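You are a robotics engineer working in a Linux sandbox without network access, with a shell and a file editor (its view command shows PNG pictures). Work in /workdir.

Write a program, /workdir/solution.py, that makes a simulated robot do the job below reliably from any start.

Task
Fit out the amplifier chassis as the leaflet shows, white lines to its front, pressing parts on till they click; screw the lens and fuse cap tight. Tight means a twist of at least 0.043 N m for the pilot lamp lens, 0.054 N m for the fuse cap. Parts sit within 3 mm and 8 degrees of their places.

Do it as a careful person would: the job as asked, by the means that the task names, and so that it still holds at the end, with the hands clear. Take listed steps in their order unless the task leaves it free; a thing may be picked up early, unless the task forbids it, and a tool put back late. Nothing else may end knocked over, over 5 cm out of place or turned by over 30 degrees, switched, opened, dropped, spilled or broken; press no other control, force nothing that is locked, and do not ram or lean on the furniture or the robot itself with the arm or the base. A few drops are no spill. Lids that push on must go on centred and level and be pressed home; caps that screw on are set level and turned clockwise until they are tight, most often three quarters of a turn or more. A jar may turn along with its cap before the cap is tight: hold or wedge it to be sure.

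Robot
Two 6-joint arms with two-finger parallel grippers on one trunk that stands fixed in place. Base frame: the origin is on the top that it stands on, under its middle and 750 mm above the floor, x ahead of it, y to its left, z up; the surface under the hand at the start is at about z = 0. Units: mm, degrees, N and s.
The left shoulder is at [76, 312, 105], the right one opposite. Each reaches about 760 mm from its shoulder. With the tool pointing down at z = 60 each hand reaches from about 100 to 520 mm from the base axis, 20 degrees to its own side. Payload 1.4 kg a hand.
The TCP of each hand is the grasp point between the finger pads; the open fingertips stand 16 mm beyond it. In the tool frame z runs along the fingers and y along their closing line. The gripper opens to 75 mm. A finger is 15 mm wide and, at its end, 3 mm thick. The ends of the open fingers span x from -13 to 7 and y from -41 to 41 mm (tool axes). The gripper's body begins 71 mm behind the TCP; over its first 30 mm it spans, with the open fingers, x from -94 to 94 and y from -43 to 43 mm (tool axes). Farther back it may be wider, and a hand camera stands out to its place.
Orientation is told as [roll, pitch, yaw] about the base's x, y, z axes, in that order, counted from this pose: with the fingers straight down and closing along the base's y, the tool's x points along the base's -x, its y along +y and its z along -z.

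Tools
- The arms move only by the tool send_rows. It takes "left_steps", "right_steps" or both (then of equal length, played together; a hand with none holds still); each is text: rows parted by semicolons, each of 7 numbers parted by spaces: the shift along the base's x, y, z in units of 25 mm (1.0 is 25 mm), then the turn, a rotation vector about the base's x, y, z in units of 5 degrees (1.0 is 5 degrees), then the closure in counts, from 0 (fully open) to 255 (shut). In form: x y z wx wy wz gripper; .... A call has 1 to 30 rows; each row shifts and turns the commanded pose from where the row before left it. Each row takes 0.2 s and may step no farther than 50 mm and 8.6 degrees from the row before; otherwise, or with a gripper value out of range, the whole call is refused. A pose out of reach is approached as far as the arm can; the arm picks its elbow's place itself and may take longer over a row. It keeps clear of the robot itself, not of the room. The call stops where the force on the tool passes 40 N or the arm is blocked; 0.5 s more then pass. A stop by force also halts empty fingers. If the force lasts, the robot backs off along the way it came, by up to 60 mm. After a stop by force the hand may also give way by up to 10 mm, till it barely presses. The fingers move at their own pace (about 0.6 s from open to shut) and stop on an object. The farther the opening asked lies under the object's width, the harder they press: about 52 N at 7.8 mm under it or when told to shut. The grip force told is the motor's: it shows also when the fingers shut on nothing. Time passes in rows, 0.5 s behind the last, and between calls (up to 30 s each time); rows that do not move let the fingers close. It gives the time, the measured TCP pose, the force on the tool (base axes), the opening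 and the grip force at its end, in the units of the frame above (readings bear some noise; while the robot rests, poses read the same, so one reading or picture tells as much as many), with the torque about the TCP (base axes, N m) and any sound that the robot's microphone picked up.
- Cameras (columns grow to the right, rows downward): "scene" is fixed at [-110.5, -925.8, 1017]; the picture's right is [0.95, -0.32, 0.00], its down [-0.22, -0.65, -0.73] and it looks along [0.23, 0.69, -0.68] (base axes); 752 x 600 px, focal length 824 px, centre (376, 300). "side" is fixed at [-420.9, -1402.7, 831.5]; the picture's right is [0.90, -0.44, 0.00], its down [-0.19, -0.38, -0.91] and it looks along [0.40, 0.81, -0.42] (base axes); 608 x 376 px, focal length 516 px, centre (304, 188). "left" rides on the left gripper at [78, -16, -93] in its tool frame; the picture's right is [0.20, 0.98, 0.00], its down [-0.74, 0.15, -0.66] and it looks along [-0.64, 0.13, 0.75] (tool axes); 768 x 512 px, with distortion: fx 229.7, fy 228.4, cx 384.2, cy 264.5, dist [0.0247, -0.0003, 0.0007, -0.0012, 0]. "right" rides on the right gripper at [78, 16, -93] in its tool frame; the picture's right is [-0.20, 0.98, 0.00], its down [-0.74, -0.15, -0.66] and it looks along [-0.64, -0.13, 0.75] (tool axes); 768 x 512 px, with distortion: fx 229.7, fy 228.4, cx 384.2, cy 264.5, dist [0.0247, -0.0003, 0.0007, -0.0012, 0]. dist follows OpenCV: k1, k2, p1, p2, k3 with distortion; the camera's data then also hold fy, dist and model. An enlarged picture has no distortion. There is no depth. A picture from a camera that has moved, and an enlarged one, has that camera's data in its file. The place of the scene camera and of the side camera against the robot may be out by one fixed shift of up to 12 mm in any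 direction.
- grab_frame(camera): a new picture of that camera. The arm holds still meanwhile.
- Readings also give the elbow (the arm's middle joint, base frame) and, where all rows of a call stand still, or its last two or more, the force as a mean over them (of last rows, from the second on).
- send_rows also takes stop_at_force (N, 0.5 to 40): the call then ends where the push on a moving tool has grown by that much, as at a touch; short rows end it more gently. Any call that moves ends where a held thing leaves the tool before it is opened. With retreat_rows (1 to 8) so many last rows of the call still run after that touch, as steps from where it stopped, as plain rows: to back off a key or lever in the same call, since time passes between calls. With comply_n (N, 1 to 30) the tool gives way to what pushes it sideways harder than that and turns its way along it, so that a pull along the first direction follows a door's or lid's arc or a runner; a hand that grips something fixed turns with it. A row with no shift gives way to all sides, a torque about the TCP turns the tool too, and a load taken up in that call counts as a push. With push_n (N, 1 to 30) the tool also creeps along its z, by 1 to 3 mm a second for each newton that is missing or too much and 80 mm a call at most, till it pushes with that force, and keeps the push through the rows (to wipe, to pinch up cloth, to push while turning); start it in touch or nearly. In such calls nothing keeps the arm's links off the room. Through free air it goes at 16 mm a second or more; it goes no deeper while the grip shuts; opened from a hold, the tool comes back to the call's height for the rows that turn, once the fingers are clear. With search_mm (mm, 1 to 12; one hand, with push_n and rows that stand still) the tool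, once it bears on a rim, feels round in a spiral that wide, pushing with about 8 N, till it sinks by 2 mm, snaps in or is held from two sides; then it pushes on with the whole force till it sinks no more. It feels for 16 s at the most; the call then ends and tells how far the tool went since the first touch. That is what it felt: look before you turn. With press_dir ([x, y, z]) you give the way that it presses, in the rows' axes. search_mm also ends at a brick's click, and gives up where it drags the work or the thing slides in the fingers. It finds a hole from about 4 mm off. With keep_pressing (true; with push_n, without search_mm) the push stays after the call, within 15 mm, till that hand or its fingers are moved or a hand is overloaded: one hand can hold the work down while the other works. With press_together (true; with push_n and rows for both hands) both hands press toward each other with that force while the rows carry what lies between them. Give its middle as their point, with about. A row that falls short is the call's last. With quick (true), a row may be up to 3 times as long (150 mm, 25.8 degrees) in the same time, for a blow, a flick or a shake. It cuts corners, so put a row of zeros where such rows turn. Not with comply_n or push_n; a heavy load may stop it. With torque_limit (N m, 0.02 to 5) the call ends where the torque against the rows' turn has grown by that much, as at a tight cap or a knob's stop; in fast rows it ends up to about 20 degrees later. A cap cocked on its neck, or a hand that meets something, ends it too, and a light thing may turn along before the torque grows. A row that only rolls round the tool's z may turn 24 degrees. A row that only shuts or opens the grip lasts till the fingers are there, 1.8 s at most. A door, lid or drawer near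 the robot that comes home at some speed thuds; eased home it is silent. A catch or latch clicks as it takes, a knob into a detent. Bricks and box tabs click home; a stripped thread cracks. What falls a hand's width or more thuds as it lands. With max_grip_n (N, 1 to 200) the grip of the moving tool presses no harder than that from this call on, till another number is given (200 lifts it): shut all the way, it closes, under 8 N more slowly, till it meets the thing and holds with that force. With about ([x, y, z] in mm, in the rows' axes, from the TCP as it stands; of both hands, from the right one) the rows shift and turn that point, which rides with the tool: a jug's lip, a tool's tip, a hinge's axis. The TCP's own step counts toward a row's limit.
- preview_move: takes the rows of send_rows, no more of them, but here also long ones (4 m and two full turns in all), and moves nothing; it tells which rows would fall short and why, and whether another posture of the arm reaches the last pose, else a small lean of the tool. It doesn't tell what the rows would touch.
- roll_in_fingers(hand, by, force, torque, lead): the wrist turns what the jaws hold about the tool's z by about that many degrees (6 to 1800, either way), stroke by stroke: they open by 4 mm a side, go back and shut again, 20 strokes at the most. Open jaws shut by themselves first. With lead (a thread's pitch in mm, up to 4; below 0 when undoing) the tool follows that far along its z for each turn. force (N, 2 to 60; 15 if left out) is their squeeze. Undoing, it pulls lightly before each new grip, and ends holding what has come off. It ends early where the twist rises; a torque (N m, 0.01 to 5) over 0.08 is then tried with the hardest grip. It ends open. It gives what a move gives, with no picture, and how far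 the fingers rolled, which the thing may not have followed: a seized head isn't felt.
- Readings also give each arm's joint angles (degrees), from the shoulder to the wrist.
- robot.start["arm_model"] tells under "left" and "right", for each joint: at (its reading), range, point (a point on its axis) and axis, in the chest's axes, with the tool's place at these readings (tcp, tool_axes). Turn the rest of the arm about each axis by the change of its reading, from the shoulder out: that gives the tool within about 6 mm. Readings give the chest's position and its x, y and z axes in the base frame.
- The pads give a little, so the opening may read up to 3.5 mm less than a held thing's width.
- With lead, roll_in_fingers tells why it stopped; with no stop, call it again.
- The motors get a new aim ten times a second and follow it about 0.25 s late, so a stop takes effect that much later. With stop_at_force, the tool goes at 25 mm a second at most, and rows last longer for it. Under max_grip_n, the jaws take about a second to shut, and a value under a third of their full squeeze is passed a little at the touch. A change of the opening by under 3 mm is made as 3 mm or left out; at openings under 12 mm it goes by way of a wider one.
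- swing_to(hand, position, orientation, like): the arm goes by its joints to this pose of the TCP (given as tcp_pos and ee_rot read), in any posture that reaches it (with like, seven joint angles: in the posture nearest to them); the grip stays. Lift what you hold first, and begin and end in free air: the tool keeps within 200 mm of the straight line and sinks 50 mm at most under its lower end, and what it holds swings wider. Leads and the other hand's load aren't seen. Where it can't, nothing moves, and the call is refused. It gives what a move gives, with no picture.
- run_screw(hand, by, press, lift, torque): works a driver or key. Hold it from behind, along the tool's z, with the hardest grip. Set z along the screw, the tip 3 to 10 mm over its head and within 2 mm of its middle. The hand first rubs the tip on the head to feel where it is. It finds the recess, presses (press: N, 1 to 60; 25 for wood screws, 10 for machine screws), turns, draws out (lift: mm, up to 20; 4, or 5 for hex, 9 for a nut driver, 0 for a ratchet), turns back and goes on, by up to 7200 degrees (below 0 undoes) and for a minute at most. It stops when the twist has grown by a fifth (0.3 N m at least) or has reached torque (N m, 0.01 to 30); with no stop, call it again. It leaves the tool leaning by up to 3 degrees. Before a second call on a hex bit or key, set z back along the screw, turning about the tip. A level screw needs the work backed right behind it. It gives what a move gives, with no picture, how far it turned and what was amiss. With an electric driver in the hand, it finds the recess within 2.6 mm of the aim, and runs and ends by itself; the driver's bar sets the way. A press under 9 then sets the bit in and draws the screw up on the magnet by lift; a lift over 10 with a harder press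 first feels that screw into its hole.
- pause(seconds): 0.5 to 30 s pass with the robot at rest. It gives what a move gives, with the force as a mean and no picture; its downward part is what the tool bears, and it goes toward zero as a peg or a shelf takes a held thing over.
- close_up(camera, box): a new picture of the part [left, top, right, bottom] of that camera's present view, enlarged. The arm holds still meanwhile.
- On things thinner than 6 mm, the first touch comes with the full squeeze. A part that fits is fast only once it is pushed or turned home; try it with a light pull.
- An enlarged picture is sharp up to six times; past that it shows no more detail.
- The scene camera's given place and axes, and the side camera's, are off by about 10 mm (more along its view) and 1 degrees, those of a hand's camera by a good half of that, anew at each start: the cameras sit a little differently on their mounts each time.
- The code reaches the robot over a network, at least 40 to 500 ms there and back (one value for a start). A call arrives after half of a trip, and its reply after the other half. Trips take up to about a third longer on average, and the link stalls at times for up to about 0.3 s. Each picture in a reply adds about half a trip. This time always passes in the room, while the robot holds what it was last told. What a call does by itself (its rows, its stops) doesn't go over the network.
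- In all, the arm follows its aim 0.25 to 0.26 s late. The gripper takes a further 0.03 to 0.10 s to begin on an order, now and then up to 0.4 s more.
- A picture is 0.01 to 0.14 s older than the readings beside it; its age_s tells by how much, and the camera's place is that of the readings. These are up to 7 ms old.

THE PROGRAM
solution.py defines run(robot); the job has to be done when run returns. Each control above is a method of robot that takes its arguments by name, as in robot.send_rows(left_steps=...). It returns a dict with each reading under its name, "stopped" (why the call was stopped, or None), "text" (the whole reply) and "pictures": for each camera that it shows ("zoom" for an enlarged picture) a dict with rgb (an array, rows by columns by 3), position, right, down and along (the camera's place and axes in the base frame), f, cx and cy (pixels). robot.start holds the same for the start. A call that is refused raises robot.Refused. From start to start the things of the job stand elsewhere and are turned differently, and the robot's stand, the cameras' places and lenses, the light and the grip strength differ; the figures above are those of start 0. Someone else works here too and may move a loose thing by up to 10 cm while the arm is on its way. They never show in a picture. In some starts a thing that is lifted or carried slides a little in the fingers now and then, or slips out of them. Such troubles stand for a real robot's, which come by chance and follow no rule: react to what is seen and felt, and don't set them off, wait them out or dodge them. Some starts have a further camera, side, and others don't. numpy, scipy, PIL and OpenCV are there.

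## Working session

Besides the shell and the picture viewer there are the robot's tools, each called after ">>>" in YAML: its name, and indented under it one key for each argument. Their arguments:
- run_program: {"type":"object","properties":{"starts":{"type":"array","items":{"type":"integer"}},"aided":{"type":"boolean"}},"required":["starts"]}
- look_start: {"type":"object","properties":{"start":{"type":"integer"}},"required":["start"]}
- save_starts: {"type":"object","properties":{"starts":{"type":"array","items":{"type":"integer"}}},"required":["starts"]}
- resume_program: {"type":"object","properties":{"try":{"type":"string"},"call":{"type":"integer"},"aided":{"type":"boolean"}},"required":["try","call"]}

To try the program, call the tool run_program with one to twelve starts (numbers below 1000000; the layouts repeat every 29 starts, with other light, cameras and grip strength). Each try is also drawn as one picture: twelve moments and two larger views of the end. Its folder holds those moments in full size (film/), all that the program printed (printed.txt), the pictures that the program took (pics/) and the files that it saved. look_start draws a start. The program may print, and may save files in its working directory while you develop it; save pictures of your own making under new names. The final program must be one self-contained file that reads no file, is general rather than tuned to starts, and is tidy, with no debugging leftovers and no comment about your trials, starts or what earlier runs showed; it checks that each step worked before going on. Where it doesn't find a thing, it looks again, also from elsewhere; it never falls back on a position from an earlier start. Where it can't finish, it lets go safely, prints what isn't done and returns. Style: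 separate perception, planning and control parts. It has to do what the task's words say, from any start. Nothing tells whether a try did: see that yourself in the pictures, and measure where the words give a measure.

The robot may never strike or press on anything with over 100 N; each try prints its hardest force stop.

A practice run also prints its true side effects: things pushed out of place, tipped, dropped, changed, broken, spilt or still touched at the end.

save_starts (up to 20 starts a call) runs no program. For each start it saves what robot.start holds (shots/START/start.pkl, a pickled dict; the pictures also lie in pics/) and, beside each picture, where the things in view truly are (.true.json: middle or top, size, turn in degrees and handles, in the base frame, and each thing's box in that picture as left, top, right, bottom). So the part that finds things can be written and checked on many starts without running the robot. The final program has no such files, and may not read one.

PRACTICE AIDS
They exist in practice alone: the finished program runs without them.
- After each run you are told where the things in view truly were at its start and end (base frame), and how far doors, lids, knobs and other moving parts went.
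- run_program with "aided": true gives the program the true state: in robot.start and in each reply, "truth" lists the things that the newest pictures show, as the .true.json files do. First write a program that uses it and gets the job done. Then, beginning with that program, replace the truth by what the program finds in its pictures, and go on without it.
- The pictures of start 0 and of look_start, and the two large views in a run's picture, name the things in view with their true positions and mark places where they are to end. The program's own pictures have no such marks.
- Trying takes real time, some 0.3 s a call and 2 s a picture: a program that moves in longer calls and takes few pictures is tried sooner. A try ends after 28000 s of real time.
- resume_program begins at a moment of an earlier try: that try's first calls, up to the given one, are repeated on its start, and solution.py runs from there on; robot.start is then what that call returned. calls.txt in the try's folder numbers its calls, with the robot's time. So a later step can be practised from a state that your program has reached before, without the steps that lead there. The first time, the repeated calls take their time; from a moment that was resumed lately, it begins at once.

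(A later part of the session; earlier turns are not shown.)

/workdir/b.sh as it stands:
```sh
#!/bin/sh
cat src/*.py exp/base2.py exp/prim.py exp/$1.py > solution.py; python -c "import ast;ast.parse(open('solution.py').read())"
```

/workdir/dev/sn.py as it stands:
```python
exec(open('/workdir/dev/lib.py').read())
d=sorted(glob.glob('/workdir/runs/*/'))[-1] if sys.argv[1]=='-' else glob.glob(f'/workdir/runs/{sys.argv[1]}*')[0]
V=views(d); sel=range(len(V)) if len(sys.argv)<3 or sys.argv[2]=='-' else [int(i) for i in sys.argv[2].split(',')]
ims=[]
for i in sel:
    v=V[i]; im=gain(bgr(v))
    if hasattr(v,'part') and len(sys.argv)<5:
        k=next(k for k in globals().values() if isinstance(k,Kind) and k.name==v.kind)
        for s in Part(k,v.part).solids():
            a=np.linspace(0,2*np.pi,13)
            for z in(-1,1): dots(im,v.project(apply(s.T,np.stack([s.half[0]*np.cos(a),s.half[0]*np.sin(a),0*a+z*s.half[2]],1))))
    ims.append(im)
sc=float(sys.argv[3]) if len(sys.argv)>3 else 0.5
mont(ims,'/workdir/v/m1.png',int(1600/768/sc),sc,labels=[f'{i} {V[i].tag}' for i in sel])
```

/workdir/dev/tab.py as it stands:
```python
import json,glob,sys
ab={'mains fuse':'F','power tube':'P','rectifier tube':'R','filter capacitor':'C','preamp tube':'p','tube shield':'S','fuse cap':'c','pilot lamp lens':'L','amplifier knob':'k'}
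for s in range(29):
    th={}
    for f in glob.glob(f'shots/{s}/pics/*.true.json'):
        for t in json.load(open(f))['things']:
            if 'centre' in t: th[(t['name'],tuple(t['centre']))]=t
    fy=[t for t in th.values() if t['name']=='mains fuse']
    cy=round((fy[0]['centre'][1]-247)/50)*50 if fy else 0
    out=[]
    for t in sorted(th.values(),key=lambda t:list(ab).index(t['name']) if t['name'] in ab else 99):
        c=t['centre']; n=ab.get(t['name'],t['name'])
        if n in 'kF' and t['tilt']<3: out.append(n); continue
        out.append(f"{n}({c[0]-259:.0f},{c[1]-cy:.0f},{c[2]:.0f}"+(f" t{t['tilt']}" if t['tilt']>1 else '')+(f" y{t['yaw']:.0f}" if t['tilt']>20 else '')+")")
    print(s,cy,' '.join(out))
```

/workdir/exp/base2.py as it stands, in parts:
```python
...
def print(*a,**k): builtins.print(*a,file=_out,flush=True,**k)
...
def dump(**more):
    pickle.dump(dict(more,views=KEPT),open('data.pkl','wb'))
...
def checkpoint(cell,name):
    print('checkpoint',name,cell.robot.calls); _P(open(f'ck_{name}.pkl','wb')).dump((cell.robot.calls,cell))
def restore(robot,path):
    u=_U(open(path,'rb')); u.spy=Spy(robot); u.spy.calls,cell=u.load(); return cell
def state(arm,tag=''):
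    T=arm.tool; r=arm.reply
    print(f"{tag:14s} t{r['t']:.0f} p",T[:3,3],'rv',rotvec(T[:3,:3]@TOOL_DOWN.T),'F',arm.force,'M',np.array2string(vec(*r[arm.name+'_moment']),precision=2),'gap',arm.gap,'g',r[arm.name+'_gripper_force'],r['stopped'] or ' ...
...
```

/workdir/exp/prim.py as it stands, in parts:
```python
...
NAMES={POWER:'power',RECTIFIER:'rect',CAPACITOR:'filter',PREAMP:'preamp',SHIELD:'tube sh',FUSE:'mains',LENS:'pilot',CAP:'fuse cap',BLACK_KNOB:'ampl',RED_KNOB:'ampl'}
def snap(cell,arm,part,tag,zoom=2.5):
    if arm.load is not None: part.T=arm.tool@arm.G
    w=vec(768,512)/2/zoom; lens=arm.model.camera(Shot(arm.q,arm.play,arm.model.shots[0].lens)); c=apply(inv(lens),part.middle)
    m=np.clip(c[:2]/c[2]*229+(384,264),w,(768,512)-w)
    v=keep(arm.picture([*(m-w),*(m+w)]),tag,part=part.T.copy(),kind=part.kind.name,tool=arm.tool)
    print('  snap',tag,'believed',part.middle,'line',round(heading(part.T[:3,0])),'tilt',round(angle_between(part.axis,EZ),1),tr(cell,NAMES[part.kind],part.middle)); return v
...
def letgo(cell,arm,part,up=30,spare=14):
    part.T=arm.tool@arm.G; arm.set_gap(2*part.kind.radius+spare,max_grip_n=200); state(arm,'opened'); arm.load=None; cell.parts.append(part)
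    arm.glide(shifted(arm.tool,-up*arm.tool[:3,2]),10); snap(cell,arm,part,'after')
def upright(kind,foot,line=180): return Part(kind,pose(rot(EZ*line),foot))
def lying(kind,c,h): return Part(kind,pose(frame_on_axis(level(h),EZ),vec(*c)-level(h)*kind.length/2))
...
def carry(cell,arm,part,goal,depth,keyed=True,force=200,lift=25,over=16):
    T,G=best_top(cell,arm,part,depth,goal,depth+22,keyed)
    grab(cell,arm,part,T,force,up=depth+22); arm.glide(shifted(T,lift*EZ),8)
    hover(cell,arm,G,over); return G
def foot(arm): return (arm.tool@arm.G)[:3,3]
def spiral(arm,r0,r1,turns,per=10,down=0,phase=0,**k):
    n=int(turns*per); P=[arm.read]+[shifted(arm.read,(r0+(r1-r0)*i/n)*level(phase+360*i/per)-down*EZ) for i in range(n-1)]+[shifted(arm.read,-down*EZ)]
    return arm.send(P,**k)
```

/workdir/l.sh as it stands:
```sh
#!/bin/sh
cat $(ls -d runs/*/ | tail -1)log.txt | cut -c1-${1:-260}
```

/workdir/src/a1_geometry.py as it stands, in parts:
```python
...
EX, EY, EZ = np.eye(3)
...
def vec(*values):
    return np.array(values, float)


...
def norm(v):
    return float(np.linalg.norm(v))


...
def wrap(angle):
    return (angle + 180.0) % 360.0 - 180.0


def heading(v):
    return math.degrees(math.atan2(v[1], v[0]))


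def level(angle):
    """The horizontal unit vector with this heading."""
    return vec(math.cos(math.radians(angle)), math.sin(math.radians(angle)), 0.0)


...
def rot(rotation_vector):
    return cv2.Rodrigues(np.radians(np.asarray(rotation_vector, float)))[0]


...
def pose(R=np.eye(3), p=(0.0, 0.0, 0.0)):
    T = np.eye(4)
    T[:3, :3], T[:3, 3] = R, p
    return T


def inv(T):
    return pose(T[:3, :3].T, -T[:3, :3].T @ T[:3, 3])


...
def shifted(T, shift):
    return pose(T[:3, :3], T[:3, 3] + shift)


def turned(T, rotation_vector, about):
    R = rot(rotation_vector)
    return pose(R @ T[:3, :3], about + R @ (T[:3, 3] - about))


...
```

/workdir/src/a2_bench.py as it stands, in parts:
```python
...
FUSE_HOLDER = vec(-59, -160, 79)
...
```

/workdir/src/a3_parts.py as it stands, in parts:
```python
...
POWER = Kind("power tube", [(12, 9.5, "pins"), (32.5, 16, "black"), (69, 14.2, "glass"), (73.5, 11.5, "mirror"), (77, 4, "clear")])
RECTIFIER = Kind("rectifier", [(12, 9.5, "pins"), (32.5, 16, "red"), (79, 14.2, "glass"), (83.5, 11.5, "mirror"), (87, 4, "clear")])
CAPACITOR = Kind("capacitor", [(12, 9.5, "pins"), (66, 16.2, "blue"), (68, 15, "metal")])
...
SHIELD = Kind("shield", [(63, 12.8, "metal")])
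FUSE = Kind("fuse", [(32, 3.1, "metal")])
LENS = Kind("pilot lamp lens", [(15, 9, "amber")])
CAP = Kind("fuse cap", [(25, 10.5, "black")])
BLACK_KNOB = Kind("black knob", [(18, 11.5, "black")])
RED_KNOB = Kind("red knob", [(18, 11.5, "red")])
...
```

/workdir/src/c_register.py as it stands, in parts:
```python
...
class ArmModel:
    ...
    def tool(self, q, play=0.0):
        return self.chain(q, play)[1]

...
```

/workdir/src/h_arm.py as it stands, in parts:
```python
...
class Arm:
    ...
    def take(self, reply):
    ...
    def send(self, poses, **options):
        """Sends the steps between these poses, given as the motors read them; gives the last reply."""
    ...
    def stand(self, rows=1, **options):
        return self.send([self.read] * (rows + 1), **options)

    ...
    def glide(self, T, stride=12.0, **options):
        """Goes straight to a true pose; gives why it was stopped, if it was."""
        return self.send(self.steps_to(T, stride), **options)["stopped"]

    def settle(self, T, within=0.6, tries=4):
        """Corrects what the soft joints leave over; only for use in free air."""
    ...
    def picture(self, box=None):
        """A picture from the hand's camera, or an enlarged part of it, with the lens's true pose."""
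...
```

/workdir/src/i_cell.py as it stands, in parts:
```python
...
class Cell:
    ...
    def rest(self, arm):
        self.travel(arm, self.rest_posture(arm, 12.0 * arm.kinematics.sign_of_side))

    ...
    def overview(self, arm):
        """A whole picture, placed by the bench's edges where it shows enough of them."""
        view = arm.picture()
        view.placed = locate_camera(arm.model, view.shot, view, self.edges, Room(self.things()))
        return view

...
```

```bash
cd /workdir && cat >> exp/prim.py <<'E'
def true_of(cell,part):
    ts=[t for t in cell.robot.last if t['name'].startswith(NAMES[part.kind])]
    t=min(ts,key=lambda t:norm(vec(*t['centre'])-(259.3,cell.cy,0)-part.middle)); return vec(*t['centre'])-(259.3,cell.cy,0),t['yaw']-90,t['tilt']
def truefix(cell,arm,part,n=4):
    d=[];h=[]; T0=arm.tool
    for i in range(n):
        if i: arm.glide(shifted(T0,3*level(i*120)+0.3*i*EZ),3)
        part.T=arm.tool@arm.G; arm.picture((300,150,480,270)); p,y,_=true_of(cell,part); d.append(p-part.middle); h.append(wrap(y-heading(part.T[:3,0])))
    d=np.mean(d,0); h=np.mean(h); print('  truefix',d,round(h,1))
    arm.G=inv(arm.tool)@shifted(turned(arm.tool@arm.G,EZ*h,part.middle),d)
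def put(arm,goal,up,keyed=True):
    P=arm.tool@arm.G
    R=goal[:3,:3] if keyed else rot(EZ*heading(P[:3,0]))
    return pose(R,goal[:3,3]+up*EZ)@inv(arm.G)
def unload(arm):
    arm.glide(shifted(arm.tool,0.5*EZ),2); state(arm,'unloaded')
def show(cell,arm,part,tag):
    state(arm,tag); print('      foot',foot(arm),'roll',round(arm.q[5])); snap(cell,arm,part,tag,5)
E
cat > exp/e13.py <<'E'
def run(robot):
    cell=restore(robot,'/workdir/runs/013_start12/ck_cal.pkl'); cell.cy=200; L,R=cell.left,cell.right
    P=[upright(POWER,(71.8,251,12.5),-210),upright(CAPACITOR,(71.8,309,12.5),-200),upright(POWER,(71.8,367,12.5),-155),upright(RECTIFIER,(71.8,425,12.5),-165)]
    fuse=upright(FUSE,(-42.3,247,9)); lens=upright(LENS,(79.7,-284,9.3)); cap=upright(CAP,(-49.3,-422,9.3)); knob=upright(RED_KNOB,(32.7,-233,9),-55)
    sh=[upright(SHIELD,(79.7,-335,9.3)),upright(SHIELD,(79.7,-387,9.3)),lying(SHIELD,(-40,-468,20),-98)]
    cell.parts=P+[fuse,lens,cap,knob]+sh+[upright(BLACK_KNOB,(x,y,9)) for x,y in((-20,-301),(17,-343),(-27,-352))]
    try:
        print('== fuse'); goal=pose(p=FUSE_HOLDER); G=carry(cell,L,fuse,goal,-4,False,over=6,lift=20)
        cell.overview(L); truefix(cell,L,fuse); L.settle(put(L,goal,3,False)); L.glide(put(L,goal,-1,False),2); show(cell,L,fuse,'down')
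        spiral(L,1,5,6,10,push_n=1); show(cell,L,fuse,'spiral'); cell.robot.talk=True; L.stand(5,push_n=8); show(cell,L,fuse,'pushed'); cell.robot.talk=False
        unload(L); letgo(cell,L,fuse); cell.rest(L); checkpoint(cell,'fuse')
        print('== cap'); goal=pose(p=FUSE_HOLDER); G=carry(cell,R,cap,goal,0,False,force=20,over=14)
        cell.overview(R); truefix(cell,R,cap); checkpoint(cell,'cap_over'); R.settle(put(R,goal,6,False)); show(cell,R,cap,'over')
        cell.robot.talk=True
        R.glide(put(R,goal,-2,False),2); show(cell,R,cap,'down')
        R.stand(5,push_n=2); show(cell,R,cap,'push2'); checkpoint(cell,'cap_down')
        spiral(R,1,3,3,10,push_n=2); show(cell,R,cap,'spiral'); checkpoint(cell,'cap_spiral')
        for i in range(5):
            R.send([R.read]+[turned(R.read,-EZ*6*k,R.read[:3,3]) for k in range(1,6)],push_n=2); show(cell,R,cap,'turn')
        checkpoint(cell,'cap_turned'); unload(R)
        for i in range(3):
            R.take(cell.robot.roll_in_fingers(hand='right',by=360,force=10,torque=0.07,lead=1.0)); show(cell,R,cap,'rolled')
        cell.robot.talk=False
        letgo(cell,R,cap)
    except Exception: print(traceback.format_exc()); builtins.print('EXC')
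    dump()
E
./b.sh e13
```

```text
(no output)
```

>>> resume_program:
  try: "013_start12"
  call: 44
  aided: true

```text
start 12: the program ran to its end; ended at 385 s after 96 calls; force stops 0; side effects: none; picture: runs/022_start12/film.png
truly, at the start (base frame, mm): mains fuse middle [217.0, 447.0, 25.0], turned -90.0 degrees; power tube middle [331.0, 567.0, 51.0], turned -65.0 degrees; power tube middle [331.0, 451.0, 51.0], turned -120.0 degrees; rectifier tube middle [331.0, 625.0, 56.0], turned -75.0 degrees; filter capacitor middle [331.0, 509.0, 46.0], turned -110.0 degrees; preamp tube middle [226.0, 545.0, 19.0], turned -34.0 degrees; preamp tube middle [238.0, 499.0, 19.0], turned -171.0 degrees; preamp tube middle [223.0, 642.0, 19.0], turned -95.0 degrees; tube shield middle [339.0, -135.0, 41.0], turned -90.0 degrees; tube shield middle [339.0, -187.0, 41.0], turned -90.0 degrees; tube shield middle [219.0, -268.0, 20.0], turned -8.0 degrees; fuse cap middle [210.0, -222.0, 22.0], turned 25.0 degrees; amplifier knob middle [292.0, -33.0, 18.0], turned 35.0 degrees; amplifier knob middle [239.0, -101.0, 18.0], turned -29.0 degrees; amplifier knob middle [276.0, -143.0, 18.0], turned -80.0 degrees; amplifier knob middle [232.0, -152.0, 18.0], turned -149.0 degrees
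truly, at the end (base frame, mm): mains fuse middle [199.0, 40.0, 75.0], turned -169.0 degrees; power tube middle [331.0, 567.0, 51.0], turned -65.0 degrees; power tube middle [331.0, 451.0, 51.0], turned -120.0 degrees; rectifier tube middle [331.0, 625.0, 56.0], turned -75.0 degrees; filter capacitor middle [331.0, 509.0, 46.0], turned -110.0 degrees; preamp tube middle [224.0, 547.0, 19.0], turned 142.0 degrees; preamp tube middle [235.0, 498.0, 19.0], turned -172.0 degrees; preamp tube middle [222.0, 637.0, 19.0], turned -98.0 degrees; tube shield middle [339.0, -135.0, 41.0], turned -90.0 degrees; tube shield middle [339.0, -187.0, 41.0], turned -90.0 degrees; tube shield middle [219.0, -269.0, 20.0], turned -8.0 degrees; fuse cap middle [200.0, 40.0, 84.0], turned -82.0 degrees; pilot lamp lens middle [339.0, -84.0, 17.0], turned -90.0 degrees; amplifier knob middle [292.0, -33.0, 18.0], turned 35.0 degrees; amplifier knob middle [239.0, -101.0, 18.0], turned -28.0 degrees; amplifier knob middle [276.0, -143.0, 18.0], turned -80.0 degrees
```

```bash
cd /workdir; ./l.sh 330
```

```text
== fuse
best margin 10.05141360620793
  snap before believed [-42.3 247.   25. ] line 180 tilt 0.0 true [-42.3 247.   25. ] yaw -90.0 tilt 0
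at grasp       t79 p [-42.  248.1  45.6] rv [  0.1  -0.  130.1] F [0.2 0.4 0.6] M [-0.01 -0.01 -0.01] gap 20.2 g 0.0 
shut           t80 p [-42.3 248.3  45.6] rv [  0.1  -0.  130.1] F [-0.2 -0.4  0.4] M [-0.01  0.01 -0.01] gap 5.0 g 50.5 
  truefix [ 2.1 -0.6  0.1] 1.2
down           t97 p [ -60.  -158.1  115.6] rv [ 0.1  0.  50.2] F [ 1.5 -1.4  1. ] M [ 0.03 -0.05 -0.02] gap 5.0 g 50.9 
      foot [ -59.2 -159.    79.2] roll -103
  snap down believed [ -59.2 -159.    95.2] line 101 tilt 0.1 true [ -59.3 -159.    95. ] yaw -169.0 tilt 0
spiral         t110 p [ -61.1 -159.5   97.1] rv [-0.2 -0.3 49.9] F [ 2.1 -1.2  3.3] M [ 0.    0.03 -0.01] gap 5.0 g 50.6 
      foot [ -60.1 -160.5   60.7] roll -103
  snap spiral believed [ -60.1 -160.4   76.7] line 101 tilt 0.3 true [ -59.3 -160.    77. ] yaw -169.0 tilt 0
   > 79 send_rows {'push_n': 8} 
pushed         t112 p [ -61.2 -159.6   96.7] rv [-0.7 -0.2 49.9] F [0.8 0.5 6.8] M [ 0.13 -0.04 -0.01] gap 5.0 g 50.7 
      foot [ -60.1 -160.9   60.3] roll -103
  snap pushed believed [ -60.2 -160.7   76.3] line 101 tilt 0.8 true [ -59.3 -160.    77. ] yaw -169.0 tilt 1
unloaded       t113 p [ -60.6 -159.2   96.7] rv [-0.7 -0.2 50. ] F [-0.2  0.3  6.6] M [ 0.12 -0.01  0.04] gap 5.0 g 51.3 
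opened         t114 p [ -61.1 -158.6   97.1] rv [-0.6 -0.2 49.9] F [-0.2  0.5 -0.2] M [ 0.   -0.01 -0.01] gap 20.2 g 0.0 
  snap after believed [ -59.6 -160.3   76.3] line 101 tilt 0.8 true [ -60.3 -160.    75. ] yaw -169.0 tilt 0
checkpoint fuse 85
== cap
best margin 11.087185127212933
  snap before believed [ -49.3 -422.    21.8] line 180 tilt 0.0 true [ -49.3 -422.    22. ] yaw 25.0 tilt 0
at grasp       t132 p [ -49.  -421.6   34.5] rv [-0.1 -0.1 99.9] F [-0.1  0.1 -0.1] M [ 0.02 -0.02 -0.03] gap 34.9 g 0.0 
shut           t133 p [ -49.2 -422.    33.7] rv [ -0.1   0.  100.3] F [-0.   0.4 -0. ] M [ 0.    0.   -0.01] gap 20.2 g 19.1 
  truefix [ 4.5  0.6 -0.5] 114.4
checkpoint cap_over 109
over           t149 p [ -64.7 -159.8  110.1] rv [   1.4   -0.6 -179.6] F [1.3 2.4 0.9] M [-0.06  0.03  0.  ] gap 20.2 g 19.0 
      foot [ -59.9 -159.4   85.2] roll -102
  snap over believed [ -59.9 -159.5   97.7] line 14 tilt 0.1 true [ -59.3 -160.    97. ] yaw 104.0 tilt 0
   > 115 send_rows {} 
down           t150 p [ -63.7 -161.   102.3] rv [   1.6   -0.3 -179.8] F [0.4 1.  0.2] M [-0.01  0.03 -0.03] gap 20.2 g 19.6 
      foot [ -58.9 -160.6   77.4] roll -102
  snap down believed [ -59.  -160.6   89.9] line 14 tilt 0.3 true [ -59.3 -160.    90. ] yaw 104.0 tilt 0
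   > 117 send_rows {'push_n': 2} 
push2          t152 p [ -64.3 -160.7   99.7] rv [   1.6    0.  -179.6] F [0.2 0.7 2.2] M [-0.09  0.05 -0.01] gap 20.2 g 19.3 
      foot [ -59.6 -160.1   74.8] roll -102
  snap push2 believed [ -59.6 -160.2   87.3] line 14 tilt 0.5 true [ -59.3 -160.    88. ] yaw 104.0 tilt 0
checkpoint cap_down 118
   > 119 send_rows {'push_n': 2} 
spiral         t159 p [ -63.1 -161.3   99.4] rv [   2.2    0.8 -179.7] F [-0.7  0.3  1.4] M [-0.11 -0.01  0.  ] gap 20.2 g 19.9 
      foot [ -58.2 -160.5   74.6] roll -102
  snap spiral believed [ -58.3 -160.7   87.1] line 14 tilt 1.1 true [ -59.3 -160.    88. ] yaw 105.0 tilt 0
checkpoint cap_spiral 120
   > 121 send_rows {'push_n': 2} 
turn           t161 p [ -62.8 -159.3   99.1] rv [ -2.2   0.4 150.6] F [-1.8 -2.7  1.1] M [ 0.16 -0.07 -0.01] gap 20.2 g 19.0 
      foot [ -58.1 -161.2   74.3] roll -72
  snap turn believed [ -58.3 -161.3   86.8] line -15 tilt 1.0 true [ -59.3 -160.    87. ] yaw 75.0 tilt 0
   > 123 send_rows {'push_n': 2} 
turn           t162 p [ -61.2 -158.5   98.9] rv [ -2.5   0.9 120.7] F [-0.3  0.6  3. ] M [ 0.05  0.03 -0.01] gap 20.2 g 19.1 
      foot [ -57.9 -162.6   74.1] roll -44
  snap turn believed [ -58.2 -162.5   86.6] line -45 tilt 1.5 true [ -59.3 -160.    87. ] yaw 45.0 tilt 0
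   > 125 send_rows {'push_n': 2} 
turn           t164 p [ -59.5 -157.4   98.4] rv [-1.8  1.8 90.7] F [0.1 1.6 2.9] M [-0.04 -0.03  0.03] gap 20.2 g 19.3 
      foot [ -58.9 -162.7   73.6] roll -17
  snap turn believed [ -59.  -162.4   86.1] line -75 tilt 1.4 true [ -59.3 -160.    87. ] yaw 15.0 tilt 0
   > 127 send_rows {'push_n': 2} 
turn           t166 p [ -58.1 -157.7   98.2] rv [-1.4  2.7 60.4] F [0.9 0.2 2.8] M [ 0.06 -0.04  0.05] gap 20.2 g 19.5 
      foot [ -60.4 -162.8   73.5] roll 9
  snap turn believed [ -60.3 -162.4   86. ] line -106 tilt 2.0 true [ -59.3 -160.    87. ] yaw -15.0 tilt 0
   > 129 send_rows {'push_n': 2} 
turn           t167 p [ -57.9 -158.    98.1] rv [-0.8  3.4 30.2] F [2.2 2.1 4. ] M [-0.09  0.1   0.03] gap 20.2 g 19.1 
      foot [ -62.7 -161.4   73.4] roll 36
  snap turn believed [ -62.3 -161.    85.9] line -136 tilt 2.5 true [ -59.3 -160.    87. ] yaw -46.0 tilt 0
checkpoint cap_turned 130
   > 131 send_rows {} 
unloaded       t168 p [ -57.9 -158.4   97.9] rv [-1.   3.4 30.2] F [0.9 0.3 2.8] M [-0.17 -0.05  0.04] gap 20.2 g 19.7 
   > 132 roll_in_fingers {'hand': 'right', 'by': 360, 'force': 10, 'torque': 0.07, 'lead': 1.0} fingers rolled: 242.0 | strokes: 4 | stopped: the twist at the wrist rose to the torque asked for
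rolled         t251 p [ -59.4 -161.5   80.5] rv [-2.7  3.6 -5.3] F [-0.3 -0.4  0. ] M [-0.03 -0.03 -0.01] gap 74.9 g 0.1 the twist at the wrist rose to the torque asked for
      foot [ -65.4 -162.7   55.9] roll 69
  snap rolled believed [ -64.8 -162.    68.4] line -171 tilt 4.2 true [ -59.3 -160.    86. ] yaw 63.0 tilt 0
   > 134 roll_in_fingers {'hand': 'right', 'by': 360, 'force': 10, 'torque': 0.07, 'lead': 1.0} fingers rolled: 100.0 | strokes: 3 | stopped: the twist at the wrist rose to the torque asked for
rolled         t319 p [ -59.2 -165.2   85.1] rv [ -3.6   3.6 -12. ] F [-1.  -0.7  1.3] M [ 0.07 -0.08  0.  ] gap 74.9 g 0.0 the twist at the wrist rose to the torque asked for
      foot [ -65.3 -166.2   60.6] roll 75
  snap rolled believed [ -64.6 -165.3   73. ] line -178 tilt 5.0 true [ -59.3 -160.    85. ] yaw -82.0 tilt 0
   > 136 roll_in_fingers {'hand': 'right', 'by': 360, 'force': 10, 'torque': 0.07, 'lead': 1.0} fingers rolled: 360.0 | strokes: 3
rolled         t382 p [ -61.2 -160.2   84.2] rv [-4.   3.  -9.2] F [ 0.5  0.4 -0.4] M [0.01 0.   0.03] gap 74.5 g 0.1 
      foot [ -67.  -161.7   59.6] roll 73
  snap rolled believed [ -66.4 -160.7   72. ] line -175 tilt 5.0 true [ -59.3 -160.    84. ] yaw -82.0 tilt 0
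opened         t384 p [ -61.4 -160.7   85.9] rv [-3.9  3.1 -9.3] F [-0.3 -0.2 -0.3] M [-0.02  0.02  0.01] gap 34.6 g 0.1 
  snap after believed [ -66.4 -160.7   72. ] line -175 tilt 5.0 true [ -59.3 -160.    84. ] yaw -82.0 tilt 0
```

```bash
cd /workdir && ls -la --time-style=full-iso runs/022_start12 runs/022_start12/pics | cut -c30-140 | head -50; tail -30 runs/022_start12/calls.txt | cut -c1-150; python dev/sn.py - 9,11,12,17,18,20,21 0.5 x
```

```text
4096 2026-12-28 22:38:54.588620176 +0000 .
4096 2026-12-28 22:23:24.652586187 +0000 ..
2888 1970-01-01 00:00:00.000000000 +0000 calls.txt
1203 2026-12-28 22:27:07.696594340 +0000 ck_cap_down.pkl
1026 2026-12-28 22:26:44.109016234 +0000 ck_cap_over.pkl
1026 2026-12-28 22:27:43.794879967 +0000 ck_cap_spiral.pkl
1023 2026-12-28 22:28:38.936597674 +0000 ck_cap_turned.pkl
0211 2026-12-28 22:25:58.765266517 +0000 ck_fuse.pkl
6823 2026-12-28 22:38:35.836789442 +0000 data.pkl
4096 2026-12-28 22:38:54.544620174 +0000 film
2591 1970-01-01 00:00:00.000000000 +0000 film.png
6710 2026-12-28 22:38:35.828619490 +0000 log.txt
4096 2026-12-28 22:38:35.792524385 +0000 pics
   0 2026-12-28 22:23:25.020702851 +0000 printed.txt
8586 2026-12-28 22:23:24.669044142 +0000 solution.py



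96 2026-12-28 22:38:35.792524385 +0000 .
96 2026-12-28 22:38:54.588620176 +0000 ..
97 1970-01-01 00:00:00.000000000 +0000 064_zoom.json
56 1970-01-01 00:00:00.000000000 +0000 064_zoom.png
73 1970-01-01 00:00:00.000000000 +0000 079_left.json
93 1970-01-01 00:00:00.000000000 +0000 079_left.png
95 1970-01-01 00:00:00.000000000 +0000 080_zoom.json
66 1970-01-01 00:00:00.000000000 +0000 080_zoom.png
95 1970-01-01 00:00:00.000000000 +0000 082_zoom.json
07 1970-01-01 00:00:00.000000000 +0000 082_zoom.png
94 1970-01-01 00:00:00.000000000 +0000 085_zoom.json
95 1970-01-01 00:00:00.000000000 +0000 085_zoom.png
95 1970-01-01 00:00:00.000000000 +0000 087_zoom.json
38 1970-01-01 00:00:00.000000000 +0000 087_zoom.png
96 1970-01-01 00:00:00.000000000 +0000 091_zoom.json
61 1970-01-01 00:00:00.000000000 +0000 091_zoom.png
94 1970-01-01 00:00:00.000000000 +0000 096_zoom.json
74 1970-01-01 00:00:00.000000000 +0000 096_zoom.png
94 1970-01-01 00:00:00.000000000 +0000 098_zoom.json
54 1970-01-01 00:00:00.000000000 +0000 098_zoom.png
95 1970-01-01 00:00:00.000000000 +0000 102_zoom.json
66 1970-01-01 00:00:00.000000000 +0000 102_zoom.png
97 1970-01-01 00:00:00.000000000 +0000 112_zoom.json
94 1970-01-01 00:00:00.000000000 +0000 112_zoom.png
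76 1970-01-01 00:00:00.000000000 +0000 124_right.json
05 1970-01-01 00:00:00.000000000 +0000 124_right.png
98 1970-01-01 00:00:00.000000000 +0000 125_zoom.json
73 1970-01-01 00:00:00.000000000 +0000 125_zoom.png
98 1970-01-01 00:00:00.000000000 +0000 127_zoom.json
83 1970-01-01 00:00:00.000000000 +0000 127_zoom.png
111 147.2 s send_rows
112 147.9 s send_rows
113 148.8 s send_rows
114 148.9 s close_up
115 150.5 s send_rows
116 150.6 s close_up
117 152.2 s send_rows
118 152.3 s close_up
119 158.9 s send_rows
120 159.0 s close_up
121 160.6 s send_rows
122 160.7 s close_up
123 162.3 s send_rows
124 162.4 s close_up
125 164.0 s send_rows
126 164.1 s close_up
127 165.7 s send_rows
128 165.8 s close_up
129 167.4 s send_rows
130 167.5 s close_up
131 168.3 s send_rows
132 251.3 s roll_in_fingers
133 251.4 s close_up
134 319.4 s roll_in_fingers
135 319.5 s close_up
136 382.3 s roll_in_fingers
137 382.4 s close_up
138 383.8 s send_rows
139 385.0 s send_rows
140 385.1 s close_upTraceback (most recent call last):
  File "/workdir/dev/sn.py", line 6, in <module>
    v=V[i]; im=gain(bgr(v))
      ~^^^
IndexError: list index out of range
```

View /workdir/runs/022_start12/film.png

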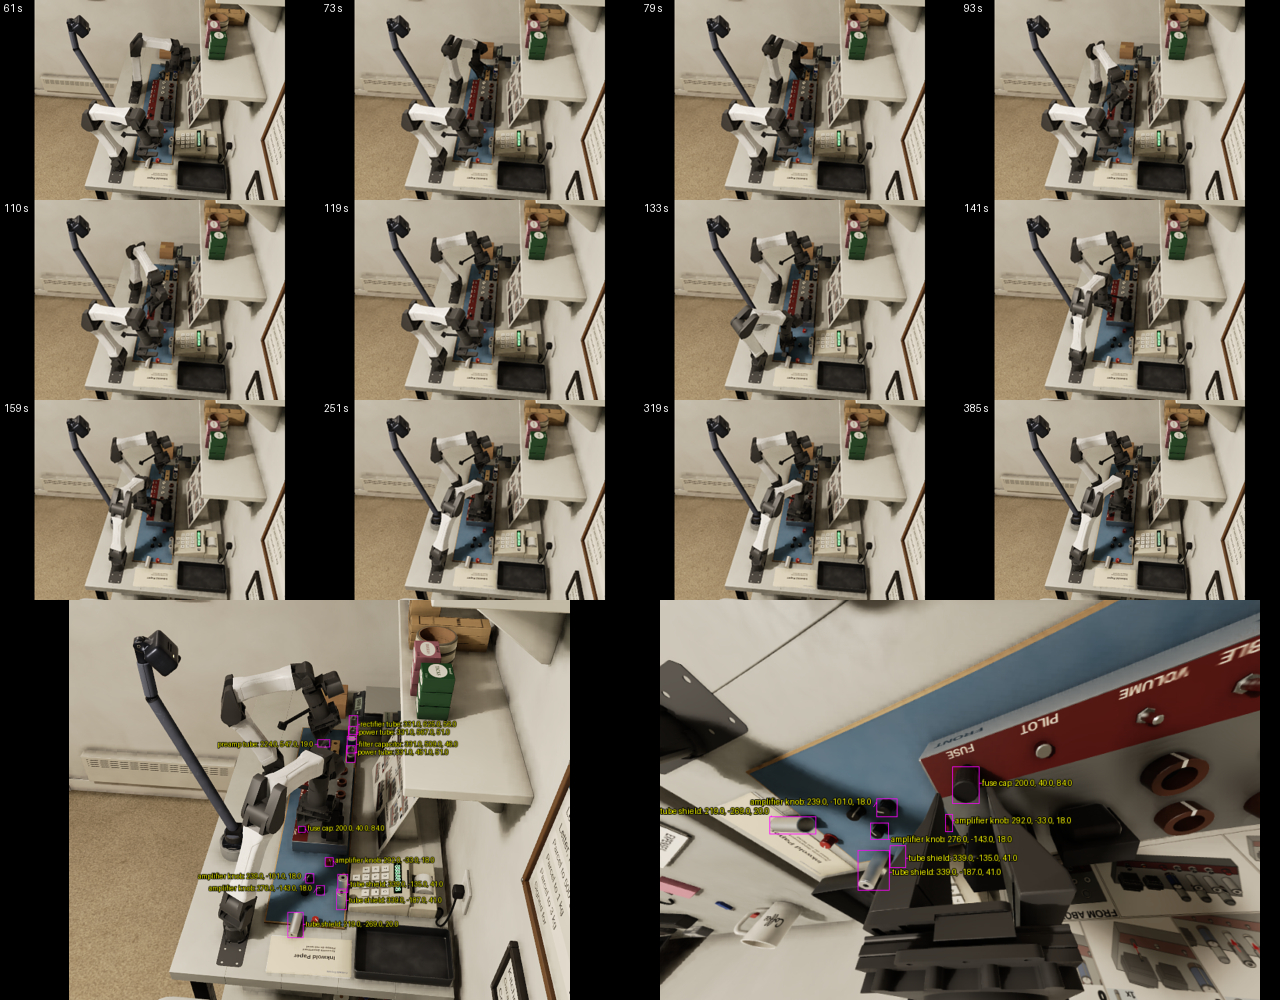

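```bash
cd /workdir
python dev/tab.py | cut -c1-330
```

```text
0 100 F P(157,248,16 t93 y-5) P(158,486,16 t93 y-165) R(16,430,25 t92 y125) C(-43,314,25 t90 y41) p(11,352,42) p(-53,428,19 t90 y-173) p(-43,373,19 t90 y-31) S(-32,-367,21 t90 y-52) S(80,-387,41) S(80,-439,41) c(-93,-370,22) L(-27,-284,17) k k k
1 200 F P(36,309,49 t6) P(72,251,51) R(29,390,53) C(18,528,16 t90 y-87) p(-38,423,19 t90 y156) p(-63,353,19 t90 y-146) p(96,495,10 t90 y80) S(75,-351,21 t90 y-172) S(21,-343,21 t90 y-95) S(-91,-379,21 t90 y-9) c(-48,-268,22) L(80,-284,17) k k k
2 100 F P(72,367,51) P(37,242,49 t6) R(-31,301,24 t92 y-39) C(72,309,46) p(-30,448,19 t90 y-21) p(12,438,19 t90 y-115) p(-51,396,19 t90 y61) S(80,-335,41) S(-28,-380,21 t90 y-165) S(-53,-286,21 t90 y169) c(-66,-234,22) L(80,-284,17) k k k
3 200 F(-43,246,25 t8) P(129,478,16 t93 y38) P(72,251,51) R(-48,351,25 t92 y125) C(-39,414,25 t90 y141) p(23,401,19 t90 y-131) p(40,445,19 t90 y168) p(-34,296,19 t90 y86) S(-40,-356,21 t90 y-75) S(80,-387,41) S(92,-460,21 t90 y-169) c(-75,-227,22) L(62,-241,17) k k k
4 0 P(17,634,24 t93 y122) P(72,451,51) R(-49,726,16 t92 y-83) C(72,509,46) p(-29,588,19 t90 y-89) p(-50,539,19 t90 y18) p(74,679,10 t90 y114) S(80,-135,41) S(46,-186,21 t90 y151) S(-44,-110,21 t90 y-35) c(89,-235,22) L(53,-29,17) k k k k
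5 0 P(24,622,24 t93 y-143) P(37,441,49 t6) R(161,685,15 t92 y-165) C(169,552,16 t90 y178) p(-18,595,19 t90 y-19) p(-56,527,19 t90 y-116) p(-38,646,19 t90 y118) S(80,-135,41) S(68,-195,21 t90 y-6) S(-107,-195,21 t90 y-59) c(-121,93,22) L(66,-29,17) k k k k
6 200 F P(154,453,15 t93 y18) P(72,251,51) R(-7,423,25 t92 y-41) C(-34,337,25 t90 y-17) p(11,352,42) p(11,302,42) p(11,252,42) S(31,-392,21 t90 y89) S(80,-387,41) S(25,-441,21 t90 y-12) c(-123,-186,22) L(53,-225,17) k k k
7 50 F P(-68,344,24 t93 y96) P(72,251,51) R(72,425,56) C(-13,438,25 t90 y-36) p(-51,373,19 t90 y-90) p(-47,284,19 t90 y-145) p(11,252,42) S(80,-335,41) S(80,-387,41) S(-52,-346,21 t90 y17) c(-90,-292,22) L(80,-284,17) k k k
8 100 F P(-9,391,24 t93 y72) P(72,251,51) R(70,515,16 t92 y114) C(72,309,46) p(-5,433,19 t90 y-63) p(-58,335,19 t90 y-175) p(-28,301,19 t90 y156) S(-31,-377,21 t90 y66) S(80,-387,41) S(80,-439,41) c(-51,-306,22) L(-32,-226,17) k k k
9 0 P(-36,648,25 t93 y-31) P(34,450,49 t6) R(39,670,22 t103 y67) C(13,604,25 t90 y-131) p(-49,587,19 t90 y49) p(122,419,10 t90 y-39) p(-44,491,19 t90 y-18) S(80,-135,41) S(80,-187,41) S(39,-250,21 t90 y-156) c(-104,-28,22) L(80,-84,17) k k k k
10 100 F P(25,513,16 t93 y-121) P(121,380,16 t93 y13) R(-57,355,24 t92 y63) C(-30,299,25 t90 y-32) p(28,407,19 t90 y178) p(-23,412,19 t90 y-70) p(11,252,42) S(-27,-359,21 t90 y-171) S(80,-387,41) S(80,-439,41) L(80,-284,17) k k k k
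11 150 F P(72,367,51) P(72,251,51) R(22,435,25 t92 y175) C(72,309,46) p(-26,371,19 t90 y164) p(-28,427,19 t90 y152) p(-49,281,19 t90 y-73) S(80,-335,41) S(80,-387,41) S(-77,-461,22 t108 y-3) c(-42,-237,22) L(70,-229,17) k k k
12 200 F P(72,367,51) P(72,251,51) R(72,425,56) C(72,309,46) p(-33,345,19 t90 y-34) p(-21,299,19 t90 y-171) p(-36,442,19 t90 y-95) S(80,-335,41) S(80,-387,41) S(-40,-468,20 t100 y-8) c(-49,-422,22) k k k k
13 0 P(-52,532,25 t93 y146) P(-28,722,16 t93 y-93) R(14,623,25 t92 y57) C(-43,582,25 t90 y-131) p(-44,487,19 t90 y-79) p(11,502,42) p(27,415,19 t90 y-85) S(80,-135,41) S(80,-187,41) S(80,-239,41) c(-66,-223,22) L(80,-84,17) k k k k
14 150 F P(72,367,51) P(72,251,51) R(72,425,56) C(-1,405,27 t94 y36) p(-50,407,19 t90 y-41) p(-23,275,19 t90 y-162) p(-58,320,19 t90 y-179) S(80,-335,41) S(-27,-426,21 t90 y-116) S(-78,-324,21 t90 y-112) c(-116,-133,22) L(80,-284,17) k k k
15 50 F P(72,367,51) P(-33,427,25 t93 y-164) R(-29,313,24 t92 y-35) C(-58,376,25 t90 y127) p(37,314,19 t90 y-179) p(23,417,19 t90 y-122) p(11,252,42) S(24,-341,21 t90 y-156) S(72,-414,21 t90 y-99) S(-74,-339,21 t90 y-133) c(-105,-249,22) L(80,-284,17) k k k
16 100 F P(10,508,16 t93 y-111) P(72,251,51) R(-52,354,25 t92 y-88) C(72,309,46) p(11,352,42) p(87,519,10 t90 y-87) p(5,407,19 t90 y83) S(80,-335,41) S(18,-341,21 t90 y-86) S(-44,-331,21 t90 y127) L(80,-284,17) k k k k
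17 100 F P(-12,527,15 t93 y-78) P(111,248,15 t93 y13) R(72,425,56) C(72,309,46) p(11,352,42) p(-31,307,19 t90 y-24) p(-10,389,19 t90 y70) S(80,-335,41) S(80,-387,41) S(-98,-237,21 t90 y-93) c(-25,-452,22) L(80,-284,17) k k k
18 150 F P(72,367,51) P(-5,424,25 t93 y3) R(72,425,56) C(72,309,46) p(-52,285,19 t90 y-42) p(-39,366,19 t90 y17) p(50,247,37 t44 y137) S(80,-335,41) S(80,-387,41) S(107,-457,18 t100 y111) c(-71,-281,22) L(4,-238,17) k k k
19 0 P(-50,491,25 t93 y-27) P(72,451,51) R(-55,586,25 t92 y-71) C(64,714,16 t90 y90) p(1,584,19 t90 y87) p(34,614,19 t90 y-157) p(11,452,42) S(80,-135,41) S(-33,-199,21 t90 y-33) S(66,-276,12 t90 y90) c(-112,81,22) L(69,-72,17) k k k k
20 200 F P(138,482,16 t93 y0) P(72,251,51) R(-55,289,25 t92 y46) C(72,309,46) p(16,436,19 t90 y84) p(11,302,42) p(-23,387,19 t90 y-44) S(80,-335,41) S(-37,-415,21 t90 y52) S(-86,-450,21 t90 y70) c(-46,-262,22) L(50,-261,17) k k k
21 200 F P(72,367,51) P(72,251,51) R(72,425,56) C(72,309,46) p(-33,401,19 t90 y-36) p(11,302,42) p(-38,354,19 t90 y-14) S(-34,-379,21 t90 y127) S(60,-421,21 t90 y84) S(-57,-449,21 t90 y126) c(-92,-307,22) L(80,-284,17) k k k
22 200 F(-43,246,25 t8) P(120,401,15 t93 y8) P(72,251,51) R(-47,324,25 t92 y58) C(72,309,46) p(-6,437,19 t90 y-57) p(-28,388,19 t90 y92) p(-28,273,23 t101 y81) S(-33,-403,21 t90 y149) S(80,-387,41) S(-66,-451,21 t90 y-162) c(-102,-250,22) L(-25,-282,17) k k k
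23 150 F P(165,441,15 t93 y-155) P(-40,349,25 t93 y-134) R(32,425,25 t92 y84) C(72,309,46) p(-47,299,19 t90 y-85) p(-30,404,19 t90 y-107) p(67,253,37 t20) S(-35,-395,21 t90 y163) S(80,-387,41) S(86,-458,21 t90 y124) c(-67,-344,22) L(80,-284,17) k k k
24 100 F P(72,367,51) P(72,251,51) R(72,425,56) C(-38,349,25 t90 y-16) p(-53,403,19 t90 y159) p(-52,277,19 t90 y-45) p(3,424,19 t90 y-101) S(70,-327,21 t90 y151) S(80,-387,41) S(-45,-328,21 t90 y-132) c(-103,-306,22) L(80,-284,17) k k k
25 100 F P(31,409,24 t93 y-163) P(155,480,16 t93 y179) R(-34,432,24 t92 y-30) C(37,294,45 t6) p(-35,347,19 t90 y93) p(-37,305,19 t90 y-26) p(11,252,42) S(80,-335,41) S(72,-406,21 t90 y-27) S(25,-444,21 t90 y81) c(-73,-281,22) L(3,-238,17) k k k
26 100 F P(-20,382,24 t93 y-56) P(72,251,51) R(129,494,15 t92 y45) C(72,309,46) p(17,434,19 t90 y175) p(41,393,19 t90 y2) p(-48,309,19 t90 y56) S(80,-335,41) S(80,-387,41) S(-52,-277,21 t90 y-63) c(-69,-341,22) L(80,-284,17) k k k
27 50 F P(12,398,25 t93 y-93) P(72,251,51) R(142,378,15 t92 y79) C(-59,385,25 t90 y126) p(-48,303,19 t90 y-103) p(11,302,42) p(11,252,42) S(80,-335,41) S(-29,-358,21 t90 y124) S(-68,-435,21 t90 y71) c(-73,-297,22) L(80,-284,17) k k k
28 150 F P(71,424,51) P(72,251,51) R(-41,356,25 t92 y171) C(72,309,46) p(-49,281,19 t90 y-77) p(14,407,19 t90 y141) p(11,252,42) S(80,-335,41) S(80,-387,41) S(31,-496,15 t90 y111) c(-70,-307,22) L(80,-284,17) k k k
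```

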